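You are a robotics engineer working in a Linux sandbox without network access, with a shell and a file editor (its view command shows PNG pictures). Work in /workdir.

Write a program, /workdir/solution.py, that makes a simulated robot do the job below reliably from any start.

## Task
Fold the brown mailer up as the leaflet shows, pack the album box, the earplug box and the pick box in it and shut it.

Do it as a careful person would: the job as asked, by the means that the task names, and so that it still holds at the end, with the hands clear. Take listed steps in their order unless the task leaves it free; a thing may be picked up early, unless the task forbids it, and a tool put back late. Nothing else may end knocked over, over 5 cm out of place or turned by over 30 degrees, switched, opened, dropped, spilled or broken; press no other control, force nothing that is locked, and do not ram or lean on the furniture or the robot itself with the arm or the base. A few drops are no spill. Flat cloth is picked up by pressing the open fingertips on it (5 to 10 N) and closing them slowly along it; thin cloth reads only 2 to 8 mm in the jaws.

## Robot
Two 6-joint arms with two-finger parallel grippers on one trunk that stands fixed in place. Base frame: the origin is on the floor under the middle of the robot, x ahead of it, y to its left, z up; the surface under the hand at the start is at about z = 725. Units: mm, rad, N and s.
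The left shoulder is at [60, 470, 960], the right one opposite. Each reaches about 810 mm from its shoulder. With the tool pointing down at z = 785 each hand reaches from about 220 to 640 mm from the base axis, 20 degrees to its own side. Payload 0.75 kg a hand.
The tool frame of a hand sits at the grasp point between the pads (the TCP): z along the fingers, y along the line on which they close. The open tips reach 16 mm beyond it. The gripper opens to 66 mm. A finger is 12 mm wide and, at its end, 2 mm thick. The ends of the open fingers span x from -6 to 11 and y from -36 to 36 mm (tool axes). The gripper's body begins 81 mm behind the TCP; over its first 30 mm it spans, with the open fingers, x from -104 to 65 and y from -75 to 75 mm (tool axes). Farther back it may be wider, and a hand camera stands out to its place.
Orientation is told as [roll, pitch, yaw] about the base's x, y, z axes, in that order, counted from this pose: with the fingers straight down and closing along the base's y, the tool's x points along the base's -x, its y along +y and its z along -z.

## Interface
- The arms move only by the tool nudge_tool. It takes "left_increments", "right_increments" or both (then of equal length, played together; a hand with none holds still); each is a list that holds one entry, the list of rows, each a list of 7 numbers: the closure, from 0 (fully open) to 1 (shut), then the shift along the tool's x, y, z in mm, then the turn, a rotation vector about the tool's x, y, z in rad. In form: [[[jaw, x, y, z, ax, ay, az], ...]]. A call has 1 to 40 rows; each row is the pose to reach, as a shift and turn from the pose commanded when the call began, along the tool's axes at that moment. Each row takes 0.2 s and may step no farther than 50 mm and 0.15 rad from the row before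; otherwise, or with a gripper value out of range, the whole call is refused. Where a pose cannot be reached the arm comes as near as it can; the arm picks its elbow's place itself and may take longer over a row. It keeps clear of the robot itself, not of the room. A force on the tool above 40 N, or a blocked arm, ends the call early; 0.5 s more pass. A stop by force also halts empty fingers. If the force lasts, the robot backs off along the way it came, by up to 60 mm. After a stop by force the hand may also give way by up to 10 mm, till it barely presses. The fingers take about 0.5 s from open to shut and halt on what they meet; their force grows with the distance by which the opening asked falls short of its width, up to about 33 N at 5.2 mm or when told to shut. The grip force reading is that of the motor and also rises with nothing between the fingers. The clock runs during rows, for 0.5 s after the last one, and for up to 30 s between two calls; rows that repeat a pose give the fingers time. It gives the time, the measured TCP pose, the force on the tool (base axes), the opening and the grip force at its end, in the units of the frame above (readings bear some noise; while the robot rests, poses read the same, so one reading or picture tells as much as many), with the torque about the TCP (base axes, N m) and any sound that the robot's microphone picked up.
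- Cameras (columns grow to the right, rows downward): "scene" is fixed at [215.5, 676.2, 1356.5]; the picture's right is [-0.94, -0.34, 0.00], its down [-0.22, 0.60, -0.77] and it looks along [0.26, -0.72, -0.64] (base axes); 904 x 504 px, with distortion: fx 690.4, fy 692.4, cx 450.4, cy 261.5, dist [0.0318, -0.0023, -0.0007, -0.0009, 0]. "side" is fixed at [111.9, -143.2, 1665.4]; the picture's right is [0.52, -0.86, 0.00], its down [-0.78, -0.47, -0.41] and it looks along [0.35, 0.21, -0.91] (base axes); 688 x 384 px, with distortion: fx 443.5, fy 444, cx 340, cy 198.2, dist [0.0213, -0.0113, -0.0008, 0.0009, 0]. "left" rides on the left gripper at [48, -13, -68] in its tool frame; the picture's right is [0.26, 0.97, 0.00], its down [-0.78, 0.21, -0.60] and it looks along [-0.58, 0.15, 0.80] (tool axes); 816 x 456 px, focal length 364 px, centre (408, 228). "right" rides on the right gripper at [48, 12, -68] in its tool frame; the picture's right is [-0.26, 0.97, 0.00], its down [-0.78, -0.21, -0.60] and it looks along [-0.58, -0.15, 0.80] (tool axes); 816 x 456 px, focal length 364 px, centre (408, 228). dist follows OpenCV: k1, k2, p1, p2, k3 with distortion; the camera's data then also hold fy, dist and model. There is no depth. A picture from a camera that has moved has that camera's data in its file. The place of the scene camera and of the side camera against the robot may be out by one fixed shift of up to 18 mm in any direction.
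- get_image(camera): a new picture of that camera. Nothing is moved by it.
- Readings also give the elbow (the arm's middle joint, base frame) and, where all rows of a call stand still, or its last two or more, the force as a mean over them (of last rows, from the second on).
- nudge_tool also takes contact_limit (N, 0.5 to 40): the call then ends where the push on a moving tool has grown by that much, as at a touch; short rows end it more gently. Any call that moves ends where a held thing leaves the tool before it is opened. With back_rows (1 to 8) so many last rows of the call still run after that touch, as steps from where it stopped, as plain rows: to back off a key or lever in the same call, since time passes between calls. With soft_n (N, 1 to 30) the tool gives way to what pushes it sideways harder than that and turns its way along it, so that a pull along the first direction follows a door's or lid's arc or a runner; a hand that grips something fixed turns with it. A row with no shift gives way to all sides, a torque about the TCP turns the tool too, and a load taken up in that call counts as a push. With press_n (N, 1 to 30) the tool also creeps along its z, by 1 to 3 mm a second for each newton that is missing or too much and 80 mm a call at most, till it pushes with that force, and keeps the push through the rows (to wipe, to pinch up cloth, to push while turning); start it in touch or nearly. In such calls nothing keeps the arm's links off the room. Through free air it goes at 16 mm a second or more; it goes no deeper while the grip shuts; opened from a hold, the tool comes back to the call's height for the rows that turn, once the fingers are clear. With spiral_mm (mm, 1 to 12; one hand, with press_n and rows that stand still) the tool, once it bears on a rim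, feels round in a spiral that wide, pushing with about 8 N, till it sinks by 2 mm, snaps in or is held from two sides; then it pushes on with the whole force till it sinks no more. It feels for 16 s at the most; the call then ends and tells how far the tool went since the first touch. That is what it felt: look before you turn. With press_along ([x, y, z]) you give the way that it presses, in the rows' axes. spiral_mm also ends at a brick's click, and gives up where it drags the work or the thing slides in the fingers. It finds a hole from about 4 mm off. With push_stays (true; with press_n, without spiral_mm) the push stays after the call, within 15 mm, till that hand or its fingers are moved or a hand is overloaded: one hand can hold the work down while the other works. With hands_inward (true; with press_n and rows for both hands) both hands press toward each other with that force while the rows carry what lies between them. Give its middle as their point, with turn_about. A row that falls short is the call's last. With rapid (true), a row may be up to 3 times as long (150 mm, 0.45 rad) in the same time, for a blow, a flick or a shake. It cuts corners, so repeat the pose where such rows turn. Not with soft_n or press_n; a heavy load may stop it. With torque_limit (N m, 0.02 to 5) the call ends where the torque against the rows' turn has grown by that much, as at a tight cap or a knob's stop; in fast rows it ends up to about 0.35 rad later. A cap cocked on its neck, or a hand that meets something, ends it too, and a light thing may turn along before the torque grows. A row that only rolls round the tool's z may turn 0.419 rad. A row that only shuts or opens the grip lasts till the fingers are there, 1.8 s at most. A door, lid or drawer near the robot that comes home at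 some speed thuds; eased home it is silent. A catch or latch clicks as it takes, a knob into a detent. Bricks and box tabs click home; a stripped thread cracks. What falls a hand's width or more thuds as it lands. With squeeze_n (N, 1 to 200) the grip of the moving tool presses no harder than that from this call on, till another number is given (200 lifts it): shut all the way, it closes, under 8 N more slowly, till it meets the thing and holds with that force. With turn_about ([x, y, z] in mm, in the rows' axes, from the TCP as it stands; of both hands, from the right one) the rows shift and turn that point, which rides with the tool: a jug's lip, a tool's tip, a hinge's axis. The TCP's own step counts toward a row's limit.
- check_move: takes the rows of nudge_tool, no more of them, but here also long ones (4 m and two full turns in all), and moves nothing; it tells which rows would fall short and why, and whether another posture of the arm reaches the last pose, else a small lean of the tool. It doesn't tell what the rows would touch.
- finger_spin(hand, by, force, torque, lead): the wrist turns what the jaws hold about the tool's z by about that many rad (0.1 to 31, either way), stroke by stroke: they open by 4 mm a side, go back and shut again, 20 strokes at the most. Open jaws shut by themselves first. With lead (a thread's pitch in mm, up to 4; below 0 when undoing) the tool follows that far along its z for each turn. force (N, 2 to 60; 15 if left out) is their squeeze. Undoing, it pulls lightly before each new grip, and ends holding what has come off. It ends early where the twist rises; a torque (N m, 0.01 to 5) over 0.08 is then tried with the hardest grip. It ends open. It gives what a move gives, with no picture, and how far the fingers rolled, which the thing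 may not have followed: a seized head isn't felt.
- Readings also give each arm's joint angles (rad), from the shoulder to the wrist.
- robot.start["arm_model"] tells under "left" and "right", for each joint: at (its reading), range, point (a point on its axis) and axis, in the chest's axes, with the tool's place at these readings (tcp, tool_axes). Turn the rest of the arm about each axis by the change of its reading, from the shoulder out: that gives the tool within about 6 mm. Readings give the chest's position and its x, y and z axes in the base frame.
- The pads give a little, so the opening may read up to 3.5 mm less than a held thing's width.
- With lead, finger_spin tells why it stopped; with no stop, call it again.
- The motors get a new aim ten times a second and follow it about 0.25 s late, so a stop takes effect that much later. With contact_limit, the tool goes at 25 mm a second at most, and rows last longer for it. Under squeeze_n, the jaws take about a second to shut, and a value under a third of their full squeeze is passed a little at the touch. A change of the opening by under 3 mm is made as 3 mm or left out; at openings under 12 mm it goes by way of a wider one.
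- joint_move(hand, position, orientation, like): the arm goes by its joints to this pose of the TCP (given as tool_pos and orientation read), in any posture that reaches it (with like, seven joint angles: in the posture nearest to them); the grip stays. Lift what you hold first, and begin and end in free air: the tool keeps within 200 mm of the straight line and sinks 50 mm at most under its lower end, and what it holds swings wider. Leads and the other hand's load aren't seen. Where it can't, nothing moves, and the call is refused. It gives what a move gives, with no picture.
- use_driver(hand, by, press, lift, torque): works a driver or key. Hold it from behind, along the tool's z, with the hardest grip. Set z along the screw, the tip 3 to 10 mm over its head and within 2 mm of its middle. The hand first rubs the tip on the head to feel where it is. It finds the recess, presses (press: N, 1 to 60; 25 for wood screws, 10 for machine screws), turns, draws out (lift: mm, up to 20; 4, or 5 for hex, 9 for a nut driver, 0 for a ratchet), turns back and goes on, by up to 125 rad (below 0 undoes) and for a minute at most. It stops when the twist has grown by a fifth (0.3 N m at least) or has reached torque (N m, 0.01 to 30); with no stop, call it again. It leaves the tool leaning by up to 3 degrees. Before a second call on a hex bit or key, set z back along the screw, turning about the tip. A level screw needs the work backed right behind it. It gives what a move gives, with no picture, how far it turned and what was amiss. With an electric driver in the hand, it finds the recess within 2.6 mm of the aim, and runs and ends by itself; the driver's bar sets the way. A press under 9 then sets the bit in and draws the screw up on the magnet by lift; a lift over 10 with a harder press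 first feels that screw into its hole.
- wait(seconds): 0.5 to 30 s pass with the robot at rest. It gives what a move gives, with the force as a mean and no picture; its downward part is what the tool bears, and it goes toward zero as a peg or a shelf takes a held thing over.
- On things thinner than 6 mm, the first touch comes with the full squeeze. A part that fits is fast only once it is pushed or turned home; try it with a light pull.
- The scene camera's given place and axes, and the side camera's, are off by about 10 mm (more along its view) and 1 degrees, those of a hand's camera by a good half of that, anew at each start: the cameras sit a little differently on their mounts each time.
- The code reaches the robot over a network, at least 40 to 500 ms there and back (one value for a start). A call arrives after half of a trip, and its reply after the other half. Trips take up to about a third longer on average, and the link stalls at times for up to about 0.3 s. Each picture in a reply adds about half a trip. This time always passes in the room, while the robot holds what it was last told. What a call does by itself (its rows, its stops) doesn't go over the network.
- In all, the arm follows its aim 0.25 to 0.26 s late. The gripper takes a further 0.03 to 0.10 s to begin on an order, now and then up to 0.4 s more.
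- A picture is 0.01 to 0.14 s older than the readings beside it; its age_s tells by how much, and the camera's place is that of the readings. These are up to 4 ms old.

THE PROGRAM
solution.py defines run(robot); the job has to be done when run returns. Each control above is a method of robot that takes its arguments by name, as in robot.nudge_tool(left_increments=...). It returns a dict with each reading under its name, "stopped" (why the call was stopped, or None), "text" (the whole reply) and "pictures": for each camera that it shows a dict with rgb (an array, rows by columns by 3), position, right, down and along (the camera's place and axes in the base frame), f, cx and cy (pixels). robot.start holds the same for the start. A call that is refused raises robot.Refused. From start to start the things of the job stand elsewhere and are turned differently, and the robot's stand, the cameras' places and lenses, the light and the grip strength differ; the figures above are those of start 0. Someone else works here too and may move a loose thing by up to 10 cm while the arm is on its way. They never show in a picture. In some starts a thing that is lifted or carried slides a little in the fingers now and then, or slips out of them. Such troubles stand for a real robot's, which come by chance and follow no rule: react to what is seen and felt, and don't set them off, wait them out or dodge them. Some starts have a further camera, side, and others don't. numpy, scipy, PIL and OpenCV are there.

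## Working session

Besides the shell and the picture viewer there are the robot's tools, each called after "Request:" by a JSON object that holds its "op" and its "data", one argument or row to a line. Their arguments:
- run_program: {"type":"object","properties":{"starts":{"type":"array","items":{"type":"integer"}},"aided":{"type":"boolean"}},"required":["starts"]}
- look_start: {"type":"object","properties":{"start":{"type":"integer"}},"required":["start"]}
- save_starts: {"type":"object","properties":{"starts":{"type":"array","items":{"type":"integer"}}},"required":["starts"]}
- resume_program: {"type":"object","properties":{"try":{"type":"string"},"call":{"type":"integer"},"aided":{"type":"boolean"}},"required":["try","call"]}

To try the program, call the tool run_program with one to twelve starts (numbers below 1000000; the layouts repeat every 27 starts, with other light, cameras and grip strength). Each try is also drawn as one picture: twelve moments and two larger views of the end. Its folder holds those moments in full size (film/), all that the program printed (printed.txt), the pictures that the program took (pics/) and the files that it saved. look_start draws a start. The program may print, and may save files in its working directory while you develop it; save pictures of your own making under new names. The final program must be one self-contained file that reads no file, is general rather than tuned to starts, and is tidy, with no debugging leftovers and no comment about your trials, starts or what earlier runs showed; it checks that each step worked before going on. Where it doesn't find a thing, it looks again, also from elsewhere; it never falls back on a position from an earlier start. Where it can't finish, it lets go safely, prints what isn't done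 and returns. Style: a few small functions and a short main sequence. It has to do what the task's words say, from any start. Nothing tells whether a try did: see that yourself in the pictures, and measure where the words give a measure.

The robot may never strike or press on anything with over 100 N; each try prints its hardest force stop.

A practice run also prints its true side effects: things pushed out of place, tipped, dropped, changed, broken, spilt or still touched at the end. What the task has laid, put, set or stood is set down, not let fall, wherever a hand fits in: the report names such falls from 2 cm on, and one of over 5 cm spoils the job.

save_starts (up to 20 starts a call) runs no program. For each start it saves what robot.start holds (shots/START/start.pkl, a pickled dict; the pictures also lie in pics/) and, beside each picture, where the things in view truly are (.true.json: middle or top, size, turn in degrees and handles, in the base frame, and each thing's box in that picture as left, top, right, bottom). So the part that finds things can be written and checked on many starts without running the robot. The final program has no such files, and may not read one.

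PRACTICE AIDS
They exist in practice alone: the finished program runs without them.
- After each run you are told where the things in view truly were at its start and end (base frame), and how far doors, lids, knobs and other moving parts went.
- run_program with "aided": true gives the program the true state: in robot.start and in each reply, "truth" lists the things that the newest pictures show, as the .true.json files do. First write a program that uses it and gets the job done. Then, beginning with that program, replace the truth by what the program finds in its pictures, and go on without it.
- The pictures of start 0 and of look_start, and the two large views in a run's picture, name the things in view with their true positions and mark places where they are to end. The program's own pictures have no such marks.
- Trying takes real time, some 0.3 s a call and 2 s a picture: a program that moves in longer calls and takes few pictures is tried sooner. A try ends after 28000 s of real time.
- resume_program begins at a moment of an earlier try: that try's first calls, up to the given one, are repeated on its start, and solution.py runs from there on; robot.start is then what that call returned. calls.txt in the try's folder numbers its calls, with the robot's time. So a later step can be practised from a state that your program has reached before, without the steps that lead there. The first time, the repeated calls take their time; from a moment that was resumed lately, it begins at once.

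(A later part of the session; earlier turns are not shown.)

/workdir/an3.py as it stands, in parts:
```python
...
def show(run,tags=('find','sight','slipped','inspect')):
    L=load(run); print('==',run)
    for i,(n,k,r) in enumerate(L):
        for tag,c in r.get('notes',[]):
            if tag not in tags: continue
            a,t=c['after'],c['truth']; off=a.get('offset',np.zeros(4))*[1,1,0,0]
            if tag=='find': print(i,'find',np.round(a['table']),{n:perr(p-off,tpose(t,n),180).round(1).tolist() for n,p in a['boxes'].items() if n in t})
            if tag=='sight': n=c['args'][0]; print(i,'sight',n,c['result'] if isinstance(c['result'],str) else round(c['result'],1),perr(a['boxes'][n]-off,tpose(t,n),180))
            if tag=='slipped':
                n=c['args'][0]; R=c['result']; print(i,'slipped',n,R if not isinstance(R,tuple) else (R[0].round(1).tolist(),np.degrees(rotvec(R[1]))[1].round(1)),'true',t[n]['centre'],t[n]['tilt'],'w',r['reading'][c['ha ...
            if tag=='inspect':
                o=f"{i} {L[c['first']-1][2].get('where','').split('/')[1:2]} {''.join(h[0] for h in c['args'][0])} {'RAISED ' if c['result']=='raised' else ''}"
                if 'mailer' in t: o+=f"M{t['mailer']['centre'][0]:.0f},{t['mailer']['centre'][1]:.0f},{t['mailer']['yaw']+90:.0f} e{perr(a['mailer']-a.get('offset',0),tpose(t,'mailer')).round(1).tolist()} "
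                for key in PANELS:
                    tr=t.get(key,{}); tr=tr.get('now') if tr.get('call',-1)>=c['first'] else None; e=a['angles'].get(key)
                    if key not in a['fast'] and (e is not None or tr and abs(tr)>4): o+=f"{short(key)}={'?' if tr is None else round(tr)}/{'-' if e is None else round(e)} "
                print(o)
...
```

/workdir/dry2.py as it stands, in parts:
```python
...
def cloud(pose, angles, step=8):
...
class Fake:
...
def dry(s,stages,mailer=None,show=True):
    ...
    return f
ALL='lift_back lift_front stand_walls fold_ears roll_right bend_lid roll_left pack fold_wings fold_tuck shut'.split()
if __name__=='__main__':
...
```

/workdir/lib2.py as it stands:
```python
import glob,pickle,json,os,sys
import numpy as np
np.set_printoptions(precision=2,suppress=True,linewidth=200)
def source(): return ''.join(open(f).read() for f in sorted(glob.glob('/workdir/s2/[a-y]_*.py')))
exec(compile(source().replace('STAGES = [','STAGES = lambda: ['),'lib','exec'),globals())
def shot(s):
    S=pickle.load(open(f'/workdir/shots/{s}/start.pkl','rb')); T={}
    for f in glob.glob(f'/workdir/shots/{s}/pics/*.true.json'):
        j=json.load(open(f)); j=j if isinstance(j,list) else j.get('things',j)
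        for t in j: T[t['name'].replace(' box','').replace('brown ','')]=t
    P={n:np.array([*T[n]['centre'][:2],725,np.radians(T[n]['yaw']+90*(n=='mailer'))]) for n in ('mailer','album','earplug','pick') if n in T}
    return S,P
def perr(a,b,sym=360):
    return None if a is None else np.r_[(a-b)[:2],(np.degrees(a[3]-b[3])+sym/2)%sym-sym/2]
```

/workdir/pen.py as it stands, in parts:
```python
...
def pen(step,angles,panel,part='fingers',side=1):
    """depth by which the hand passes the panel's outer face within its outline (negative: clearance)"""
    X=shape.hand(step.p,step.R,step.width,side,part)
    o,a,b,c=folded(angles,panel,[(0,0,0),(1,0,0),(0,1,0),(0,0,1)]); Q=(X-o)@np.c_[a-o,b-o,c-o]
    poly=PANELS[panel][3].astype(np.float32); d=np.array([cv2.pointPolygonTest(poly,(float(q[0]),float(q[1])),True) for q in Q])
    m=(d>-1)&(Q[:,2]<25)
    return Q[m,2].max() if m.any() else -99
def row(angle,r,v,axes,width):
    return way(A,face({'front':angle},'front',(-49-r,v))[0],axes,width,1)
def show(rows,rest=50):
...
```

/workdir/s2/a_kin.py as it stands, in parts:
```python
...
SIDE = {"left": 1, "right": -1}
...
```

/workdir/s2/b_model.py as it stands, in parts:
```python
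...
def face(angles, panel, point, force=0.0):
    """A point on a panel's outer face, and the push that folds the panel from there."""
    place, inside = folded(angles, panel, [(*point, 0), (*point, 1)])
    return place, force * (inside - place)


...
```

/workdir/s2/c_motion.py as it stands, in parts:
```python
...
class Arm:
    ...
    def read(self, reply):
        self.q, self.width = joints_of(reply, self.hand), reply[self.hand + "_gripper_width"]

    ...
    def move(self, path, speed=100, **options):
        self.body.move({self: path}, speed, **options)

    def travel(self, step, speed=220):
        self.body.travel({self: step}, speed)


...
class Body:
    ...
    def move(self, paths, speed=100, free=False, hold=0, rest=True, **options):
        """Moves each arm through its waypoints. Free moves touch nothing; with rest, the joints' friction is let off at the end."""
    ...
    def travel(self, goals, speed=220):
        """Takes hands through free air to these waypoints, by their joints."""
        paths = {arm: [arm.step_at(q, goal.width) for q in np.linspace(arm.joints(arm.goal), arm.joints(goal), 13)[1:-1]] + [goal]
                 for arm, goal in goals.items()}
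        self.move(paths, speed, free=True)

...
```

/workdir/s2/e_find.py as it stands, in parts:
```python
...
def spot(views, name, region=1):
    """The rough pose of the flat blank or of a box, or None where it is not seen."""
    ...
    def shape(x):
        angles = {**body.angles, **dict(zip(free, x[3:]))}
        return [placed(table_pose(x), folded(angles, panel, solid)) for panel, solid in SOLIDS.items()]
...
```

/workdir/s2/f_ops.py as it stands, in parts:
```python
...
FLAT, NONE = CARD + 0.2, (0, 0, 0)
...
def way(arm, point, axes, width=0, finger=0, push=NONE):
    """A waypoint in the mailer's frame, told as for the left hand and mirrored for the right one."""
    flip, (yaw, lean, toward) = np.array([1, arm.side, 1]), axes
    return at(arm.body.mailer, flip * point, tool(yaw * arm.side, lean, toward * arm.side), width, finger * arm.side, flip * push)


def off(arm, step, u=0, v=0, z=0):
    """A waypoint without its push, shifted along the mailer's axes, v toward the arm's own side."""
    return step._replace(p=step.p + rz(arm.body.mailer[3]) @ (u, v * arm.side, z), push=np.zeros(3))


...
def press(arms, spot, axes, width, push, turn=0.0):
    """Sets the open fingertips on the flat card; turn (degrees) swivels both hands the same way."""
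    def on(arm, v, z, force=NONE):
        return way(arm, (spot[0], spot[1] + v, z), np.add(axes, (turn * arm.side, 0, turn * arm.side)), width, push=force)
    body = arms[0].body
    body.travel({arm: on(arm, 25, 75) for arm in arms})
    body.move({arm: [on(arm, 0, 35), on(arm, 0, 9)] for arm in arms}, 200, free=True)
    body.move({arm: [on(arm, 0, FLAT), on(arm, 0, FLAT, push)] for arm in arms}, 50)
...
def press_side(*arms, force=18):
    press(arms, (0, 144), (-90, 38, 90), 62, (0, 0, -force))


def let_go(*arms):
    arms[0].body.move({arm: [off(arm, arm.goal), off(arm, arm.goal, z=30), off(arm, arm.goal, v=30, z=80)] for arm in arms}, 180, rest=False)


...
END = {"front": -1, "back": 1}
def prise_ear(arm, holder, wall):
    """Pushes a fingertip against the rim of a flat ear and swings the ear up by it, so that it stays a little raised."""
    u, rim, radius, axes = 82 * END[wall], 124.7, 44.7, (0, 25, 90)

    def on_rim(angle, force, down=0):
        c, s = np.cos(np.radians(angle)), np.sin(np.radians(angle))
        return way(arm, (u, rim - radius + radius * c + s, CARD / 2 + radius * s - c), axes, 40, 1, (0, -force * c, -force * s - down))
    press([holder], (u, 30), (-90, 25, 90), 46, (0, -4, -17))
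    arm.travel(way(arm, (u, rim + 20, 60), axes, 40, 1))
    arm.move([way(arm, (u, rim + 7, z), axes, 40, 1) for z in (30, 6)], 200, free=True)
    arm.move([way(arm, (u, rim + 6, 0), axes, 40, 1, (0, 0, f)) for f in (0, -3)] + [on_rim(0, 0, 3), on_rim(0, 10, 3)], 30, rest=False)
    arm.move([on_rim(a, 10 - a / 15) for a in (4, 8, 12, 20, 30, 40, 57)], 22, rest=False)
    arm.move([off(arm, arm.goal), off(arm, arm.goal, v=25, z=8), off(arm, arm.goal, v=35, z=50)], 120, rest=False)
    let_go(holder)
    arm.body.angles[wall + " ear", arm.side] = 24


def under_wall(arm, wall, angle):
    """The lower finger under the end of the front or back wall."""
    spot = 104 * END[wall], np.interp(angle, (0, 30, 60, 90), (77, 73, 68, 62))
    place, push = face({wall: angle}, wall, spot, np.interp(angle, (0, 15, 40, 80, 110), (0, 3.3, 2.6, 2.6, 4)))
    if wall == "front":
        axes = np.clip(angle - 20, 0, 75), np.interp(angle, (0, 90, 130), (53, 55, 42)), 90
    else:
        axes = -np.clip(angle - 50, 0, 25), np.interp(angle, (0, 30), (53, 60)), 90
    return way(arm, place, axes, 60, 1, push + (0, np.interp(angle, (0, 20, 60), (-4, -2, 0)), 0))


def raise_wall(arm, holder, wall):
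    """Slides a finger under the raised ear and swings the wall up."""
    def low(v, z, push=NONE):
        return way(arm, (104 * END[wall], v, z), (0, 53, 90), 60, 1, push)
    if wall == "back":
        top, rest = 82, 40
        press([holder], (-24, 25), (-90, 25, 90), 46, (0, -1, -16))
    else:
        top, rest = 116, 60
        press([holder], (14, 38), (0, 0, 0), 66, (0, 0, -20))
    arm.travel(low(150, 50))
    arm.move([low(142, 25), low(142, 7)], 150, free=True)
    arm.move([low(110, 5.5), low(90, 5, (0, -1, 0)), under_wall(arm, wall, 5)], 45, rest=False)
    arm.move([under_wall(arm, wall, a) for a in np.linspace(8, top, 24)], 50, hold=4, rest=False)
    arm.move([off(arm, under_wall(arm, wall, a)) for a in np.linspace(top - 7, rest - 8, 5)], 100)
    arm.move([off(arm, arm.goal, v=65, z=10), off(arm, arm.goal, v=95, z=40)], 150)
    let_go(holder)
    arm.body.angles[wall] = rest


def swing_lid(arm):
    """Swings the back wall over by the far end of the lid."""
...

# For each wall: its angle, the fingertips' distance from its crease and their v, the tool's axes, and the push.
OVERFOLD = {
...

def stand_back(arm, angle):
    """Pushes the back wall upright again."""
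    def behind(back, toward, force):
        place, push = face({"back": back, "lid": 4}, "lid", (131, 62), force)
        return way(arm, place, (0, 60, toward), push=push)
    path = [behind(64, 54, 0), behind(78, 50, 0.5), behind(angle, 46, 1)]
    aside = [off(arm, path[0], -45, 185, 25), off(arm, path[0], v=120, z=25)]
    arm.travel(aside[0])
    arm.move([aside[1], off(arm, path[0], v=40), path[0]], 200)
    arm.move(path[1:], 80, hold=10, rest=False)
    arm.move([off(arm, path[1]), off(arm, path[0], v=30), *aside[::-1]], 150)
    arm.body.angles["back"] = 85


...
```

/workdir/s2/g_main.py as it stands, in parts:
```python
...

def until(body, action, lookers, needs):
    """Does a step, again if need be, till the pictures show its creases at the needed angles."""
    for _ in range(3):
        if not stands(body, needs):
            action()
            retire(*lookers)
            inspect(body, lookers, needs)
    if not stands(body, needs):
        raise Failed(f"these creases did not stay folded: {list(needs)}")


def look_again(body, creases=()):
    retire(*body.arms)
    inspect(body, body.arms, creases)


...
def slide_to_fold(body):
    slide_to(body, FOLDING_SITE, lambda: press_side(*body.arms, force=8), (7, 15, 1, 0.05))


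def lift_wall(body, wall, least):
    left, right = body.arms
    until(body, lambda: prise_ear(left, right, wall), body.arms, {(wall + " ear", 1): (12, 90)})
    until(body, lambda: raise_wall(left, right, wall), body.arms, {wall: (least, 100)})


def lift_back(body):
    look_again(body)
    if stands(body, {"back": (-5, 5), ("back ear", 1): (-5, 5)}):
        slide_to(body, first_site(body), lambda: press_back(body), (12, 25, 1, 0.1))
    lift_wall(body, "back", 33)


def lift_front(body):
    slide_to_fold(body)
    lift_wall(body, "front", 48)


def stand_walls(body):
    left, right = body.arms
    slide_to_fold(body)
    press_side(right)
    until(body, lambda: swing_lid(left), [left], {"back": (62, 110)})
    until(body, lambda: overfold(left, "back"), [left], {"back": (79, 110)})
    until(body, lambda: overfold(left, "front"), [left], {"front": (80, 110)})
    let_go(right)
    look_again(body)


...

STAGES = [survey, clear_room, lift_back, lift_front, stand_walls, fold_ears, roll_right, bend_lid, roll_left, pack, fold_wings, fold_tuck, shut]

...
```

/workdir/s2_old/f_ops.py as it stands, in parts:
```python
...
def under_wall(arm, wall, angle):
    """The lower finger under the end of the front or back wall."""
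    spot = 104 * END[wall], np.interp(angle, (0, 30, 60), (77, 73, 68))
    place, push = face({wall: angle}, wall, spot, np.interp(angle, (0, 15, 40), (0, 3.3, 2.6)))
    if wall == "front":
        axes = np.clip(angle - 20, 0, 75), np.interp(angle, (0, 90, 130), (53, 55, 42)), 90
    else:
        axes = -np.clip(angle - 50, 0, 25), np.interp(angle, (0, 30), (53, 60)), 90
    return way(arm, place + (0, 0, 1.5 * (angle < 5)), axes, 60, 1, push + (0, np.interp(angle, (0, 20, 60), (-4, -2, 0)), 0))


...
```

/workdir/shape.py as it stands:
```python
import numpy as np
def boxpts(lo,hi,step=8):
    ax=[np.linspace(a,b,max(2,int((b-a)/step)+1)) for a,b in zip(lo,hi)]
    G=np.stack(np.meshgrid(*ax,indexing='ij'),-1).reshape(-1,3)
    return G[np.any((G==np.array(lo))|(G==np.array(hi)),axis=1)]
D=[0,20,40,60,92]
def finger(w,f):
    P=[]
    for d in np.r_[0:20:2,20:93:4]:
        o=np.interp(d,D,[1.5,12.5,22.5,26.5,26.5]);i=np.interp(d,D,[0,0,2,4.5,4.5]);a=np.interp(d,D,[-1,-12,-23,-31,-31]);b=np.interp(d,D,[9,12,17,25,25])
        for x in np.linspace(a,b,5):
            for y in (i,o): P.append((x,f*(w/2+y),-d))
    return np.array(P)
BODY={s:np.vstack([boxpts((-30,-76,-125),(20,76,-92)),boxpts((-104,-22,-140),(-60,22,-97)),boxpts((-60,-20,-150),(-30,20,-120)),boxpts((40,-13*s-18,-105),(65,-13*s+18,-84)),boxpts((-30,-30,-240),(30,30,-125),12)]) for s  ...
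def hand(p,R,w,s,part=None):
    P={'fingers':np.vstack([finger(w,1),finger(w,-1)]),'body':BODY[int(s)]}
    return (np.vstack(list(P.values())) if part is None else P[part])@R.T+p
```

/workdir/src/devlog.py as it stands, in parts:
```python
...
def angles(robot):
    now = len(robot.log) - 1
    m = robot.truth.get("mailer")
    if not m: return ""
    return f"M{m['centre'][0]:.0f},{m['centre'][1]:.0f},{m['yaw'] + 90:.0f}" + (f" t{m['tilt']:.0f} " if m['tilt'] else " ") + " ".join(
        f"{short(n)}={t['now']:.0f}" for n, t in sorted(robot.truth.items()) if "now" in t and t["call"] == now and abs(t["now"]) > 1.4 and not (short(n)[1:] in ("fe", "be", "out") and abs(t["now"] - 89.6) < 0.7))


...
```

```bash
cd /workdir; cat > pen2.py <<'E'
from pen import *
an={'front':50,('front ear',1):22}; res=[]
for a in (20,28,36):
  for r in (50,58):
    for yaw in (0,15,30,45):
      for lean in (50,57):
        for tw in (90,100):
          s=row(a,r,69,(yaw,lean,tw),60); X=shape.hand(s.p,s.R,s.width,1)+(362,0,725)
          pl=np.linalg.norm(np.c_[np.maximum(X[:,0]-180,0),np.maximum(X[:,2]-833,0)],axis=1).min()
          res.append((max(pen(s,an,('front ear',1)),pen(s,an,'front')),pl,X[:,2].min()-725,a,r,yaw,lean,tw))
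for x in sorted(r for r in res if r[1]>15)[:14]: print(np.round(x))
show([(24,55,69,(20,55,90),60),(42,55,69,(20,55,96),60),(60,55,66,(10,52,104),60),(80,55,55,(-8,44,122),44),(100,55,35,(-8,27,145),0)])
E
python3 pen2.py
```

```text
[-23.  18.  13.  20.  58.  45.  57. 100.]
[-22.  34.  12.  20.  58.  45.  57.  90.]
[-19.  26.  11.  20.  50.  45.  57. 100.]
[-19.  42.  10.  20.  50.  45.  57.  90.]
[-17.  27.  14.  20.  50.  45.  50. 100.]
[-17.  42.  14.  20.  50.  45.  50.  90.]
[-16.  21.  21.  28.  58.  45.  57. 100.]
[-16.  37.  20.  28.  58.  45.  57.  90.]
[-14.  22.  24.  28.  58.  45.  50. 100.]
[-14.  37.  24.  28.  58.  45.  50.  90.]
[-13.  28.  17.  28.  50.  45.  57. 100.]
[-13.  44.  16.  28.  50.  45.  57.  90.]
[-12.  25.  24.  28.  58.  30.  57. 100.]
[-12.  29.  20.  28.  50.  45.  50. 100.]
24 wall 60 ear -12 plat 33 z 20
33 wall 50 ear 1 plat 34 z 27
42 wall 51 ear 7 plat 35 z 35
51 wall 63 ear 5 plat 33 z 41
60 wall 73 ear 2 plat 32 z 47
70 wall 83 ear -1 plat 29 z 49
80 wall 90 ear -12 plat 24 z 52
90 wall 96 ear -99 plat 36 z 55
```

```bash
cd /workdir; python3 - <<'E'
def rep(a,b):
    global s
    assert s.count(a)>=1,a
    s=s.replace(a,b)
s=open('s2/f_ops.py').read()
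a=s.index("# For each wall: its angle"); b=s.index("def stand_back(")
s=s[:a]+'''# For each wall: its angle, the fingertip's distance from its crease and its v, the tool's axes, the opening and the push.
OVERFOLD = {
    "back": [(57, 82, 64, (0, 60, 61), 0, 0), (75, 82, 64, (0, 60, 57), 0, 1), (105, 62, 50, (0, 55, 46), 0, 2),
             (122, 60, 30, (0, 45, 35), 0, 3), (135, 60, 15, (0, 35, 30), 0, 4), (145, 60, 10, (0, 30, 30), 0, 7),
             (155, 60, 10, (0, 28, 30), 0, 11), (165, 60, 10, (0, 26, 30), 0, 15)],
    "front": [(26, 55, 69, (30, 55, 92), 60, 0), (45, 55, 69, (24, 54, 98), 60, 0), (62, 55, 66, (10, 52, 106), 60, 0.5),
              (78, 55, 52, (-8, 44, 122), 44, 1.5), (94, 55, 25, (-8, 29, 145), 0, 2.5), (122, 58, 10, (0, 28, 165), 0, 3),
              (135, 58, 5, (0, 32, 170), 0, 4), (145, 58, 5, (0, 35, 175), 0, 7), (155, 58, 5, (0, 37, 175), 0, 11),
              (165, 58, 5, (0, 38, 175), 0, 15)]}


def on_wall(arm, wall, angle, r, v, axes, width, force):
    place, push = face({wall: angle}, wall, ((49 + r) * END[wall], v), force)
    return way(arm, place, axes, width, 1, push)


def overfold(arm, wall):
    """Presses a wall far beyond upright, so that it springs back to about upright."""
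    path = [on_wall(arm, wall, *row) for row in OVERFOLD[wall]]
    if wall == "back":
        out = [off(arm, path[2]), off(arm, path[1]), off(arm, path[1], 0, 110, 45), off(arm, path[1], -30, 150, 50)]
    else:
        out = [off(arm, path[4]), off(arm, path[4], -28, 10, 30), off(arm, path[4], -28, 170, 65)]
    arm.travel(off(arm, path[0], -20 * (wall == "back"), 140, 50))
    arm.move([off(arm, path[0], v=100, z=35), off(arm, path[0], v=50, z=8), path[0]], 200, free=True)
    arm.move(path[1:-3], 80, rest=False)
    arm.move(path[-3:], 15, hold=15, rest=False)
    arm.move([off(arm, step) for step in path[:-6:-1]] + out, 140)
    arm.body.angles.update({wall: 88, (wall + " ear", 1): -25, (wall + " ear", -1): -25})


'''+s[b:]
rep('''    arm.move([way(arm, (u, rim + 6, 0), axes, 40, 1, (0, 0, f)) for f in (0, -3)] + [on_rim(0, 0, 3), on_rim(0, 10, 3)], 30, rest=False)
    arm.move([on_rim(a, 10 - a / 15) for a in (4, 8, 12, 20, 30, 40, 57)], 22, rest=False)
''','''    arm.move([way(arm, (u, rim + 6, 1), axes, 40, 1, (0, 0, f)) for f in (0, -3)] + [on_rim(0, 0, 3), on_rim(0, 10, 3)], 30, rest=False)
    arm.move([on_rim(0, 10), on_rim(3, 10), on_rim(7, 10)], 3, rest=False)
    arm.move([on_rim(a, 10 - a / 15) for a in (12, 20, 30, 40, 57)], 22, rest=False)
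''')
rep('''        top, rest = 116, 60
        press([holder], (14, 38), (0, 0, 0), 66, (0, 0, -20))''','''        top, rest = 104, 52
        press([holder], (6, 38), (-180, 0, 0), 66, (0, 0, -20))''')
rep("np.interp(angle, (0, 15, 40, 80, 110), (0, 3.3, 2.6, 2.6, 4))","np.interp(angle, (0, 15, 40), (0, 3.3, 2.6))")
rep("top, rest = 82, 40","top, rest = 80, 35")
rep('''    def on(arm, v, z, force=NONE):
        return way(arm, (spot[0], spot[1] + v, z), np.add(axes, (turn * arm.side, 0, turn * arm.side)), width, push=force)
    body = arms[0].body
    body.travel({arm: on(arm, 25, 75) for arm in arms})
''','''    def on(arm, v, z, force=NONE):
        return way(arm, (spot[0], spot[1] + v, z), np.add(axes, (turn * arm.side, 0, turn * arm.side)), width, push=force)
    body = arms[0].body
    body.travel({arm: on(arm, 45, 95) for arm in arms})
''')
rep("[off(arm, arm.goal), off(arm, arm.goal, z=30), off(arm, arm.goal, v=30, z=80)]","[off(arm, arm.goal), off(arm, arm.goal, z=30), off(arm, arm.goal, v=45, z=92)]")
open('s2/f_ops.py','w').write(s)
s=open('s2/g_main.py').read()
rep('''def until(body, action, lookers, needs):
    """Does a step, again if need be, till the pictures show its creases at the needed angles."""
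    for _ in range(3):''','''def until(body, action, lookers, needs, tries=2):
    """Does a step, again if need be, till the pictures show its creases at the needed angles."""
    for _ in range(tries):''')
rep('''{(wall + " ear", 1): (12, 90)})''','''{(wall + " ear", 1): (12, 90)}, tries=5)''')
rep('lift_wall(body, "back", 33)','lift_wall(body, "back", 22)')
rep('''def lift_front(body):
    slide_to_fold(body)
    lift_wall(body, "front", 48)
''','''def raise_lid(body):
    slide_to_fold(body)
    press_side(body.right)
    until(body, lambda: swing_lid(body.left), [body.left], {"back": (60, 110)})
    let_go(body.right)
    look_again(body)


def lift_front(body):
    lift_wall(body, "front", 42)
''')
rep('''    until(body, lambda: swing_lid(left), [left], {"back": (62, 110)})
''','')
rep("lift_back, lift_front,","lift_back, raise_lid, lift_front,")
open('s2/g_main.py','w').write(s)
s=open('dry2.py').read()
rep("ALL='lift_back lift_front","ALL='lift_back raise_lid lift_front")
open('dry2.py','w').write(s)
s=open('an3.py').read()
rep("split('/')[1:2]}","split('/')[2:3]}")
open('an3.py','w').write(s)
E
cat > d3.py <<'E'
from dry2 import *
# all-move distance of the hand's body to the mailer
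import dry2
old=Fake.check
def check(s,warn,moving,tree):
    old(s,warn,moving,tree)
    if s.body.mailer is None: return
    T=cKDTree(cloud(s.body.mailer,s.body.angles))
    for h in moving:
        p,R=s.sent[h]; d=T.query(shape.hand(p+16*R[:,2],R,s.w[h],SIDE[h],'body'),distance_upper_bound=20)[0].min()
        if d<12: warn[h+' body-mailer']=min(warn.get(h+' body-mailer',99),d)
Fake.check=check
f=dry(21,sys.argv[1:],(330,0,725,0))
E
python3 d3.py lift_back raise_lid lift_front stand_walls
```

```text
lift_back 74; raise_lid 50; lift_front 81; stand_walls 76; 
time 288 calls 81
!! hands lift_front/raise_wall#59:5 lift_front/raise_wall#60:16 lift_front/raise_wall#61:6
!! left body-mailer stand_walls/overfold#69:4 stand_walls/overfold#70:0 stand_walls/overfold#71:0 stand_walls/overfold#72:0 stand_walls/overfold#77:2 stand_walls/overfold#78:2
!! left j3 stand_walls/overfold#76:-5
```

```bash
cd /workdir; ls; ls s2; wc -l s2/*.py
```

```text
S.pkl
S1.pkl
an1.py
an2.py
an3.py
build.py
build2.py
chroma.py
cs.py
d1.py
d2.py
d3.py
d4.py
design.py
dev.py
dry.py
dry2.py
fit0.py
fit1.py
fit2.py
hist.py
km.py
lib2.py
low.npy
mont.py
path_clear.py
pen.py
pen2.py
pics
pr.py
re3.py
rect.py
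rect2.py
rl.py
runs
s2
s2_old
scan.py
shape.py
shots
show.py
solution.py
src
start0
summ.py
t1.py
t2.py
t3.py
t4.py
t5.py
top.py
tr.py
zc.py
a_kin.py
b_model.py
c_motion.py
d_vision.py
e_find.py
f_ops.py
g_main.py
z_dev.py
  126 s2/a_kin.py
   65 s2/b_model.py
  158 s2/c_motion.py
  180 s2/d_vision.py
  164 s2/e_find.py
  643 s2/f_ops.py
  248 s2/g_main.py
  130 s2/z_dev.py
 1714 total
```

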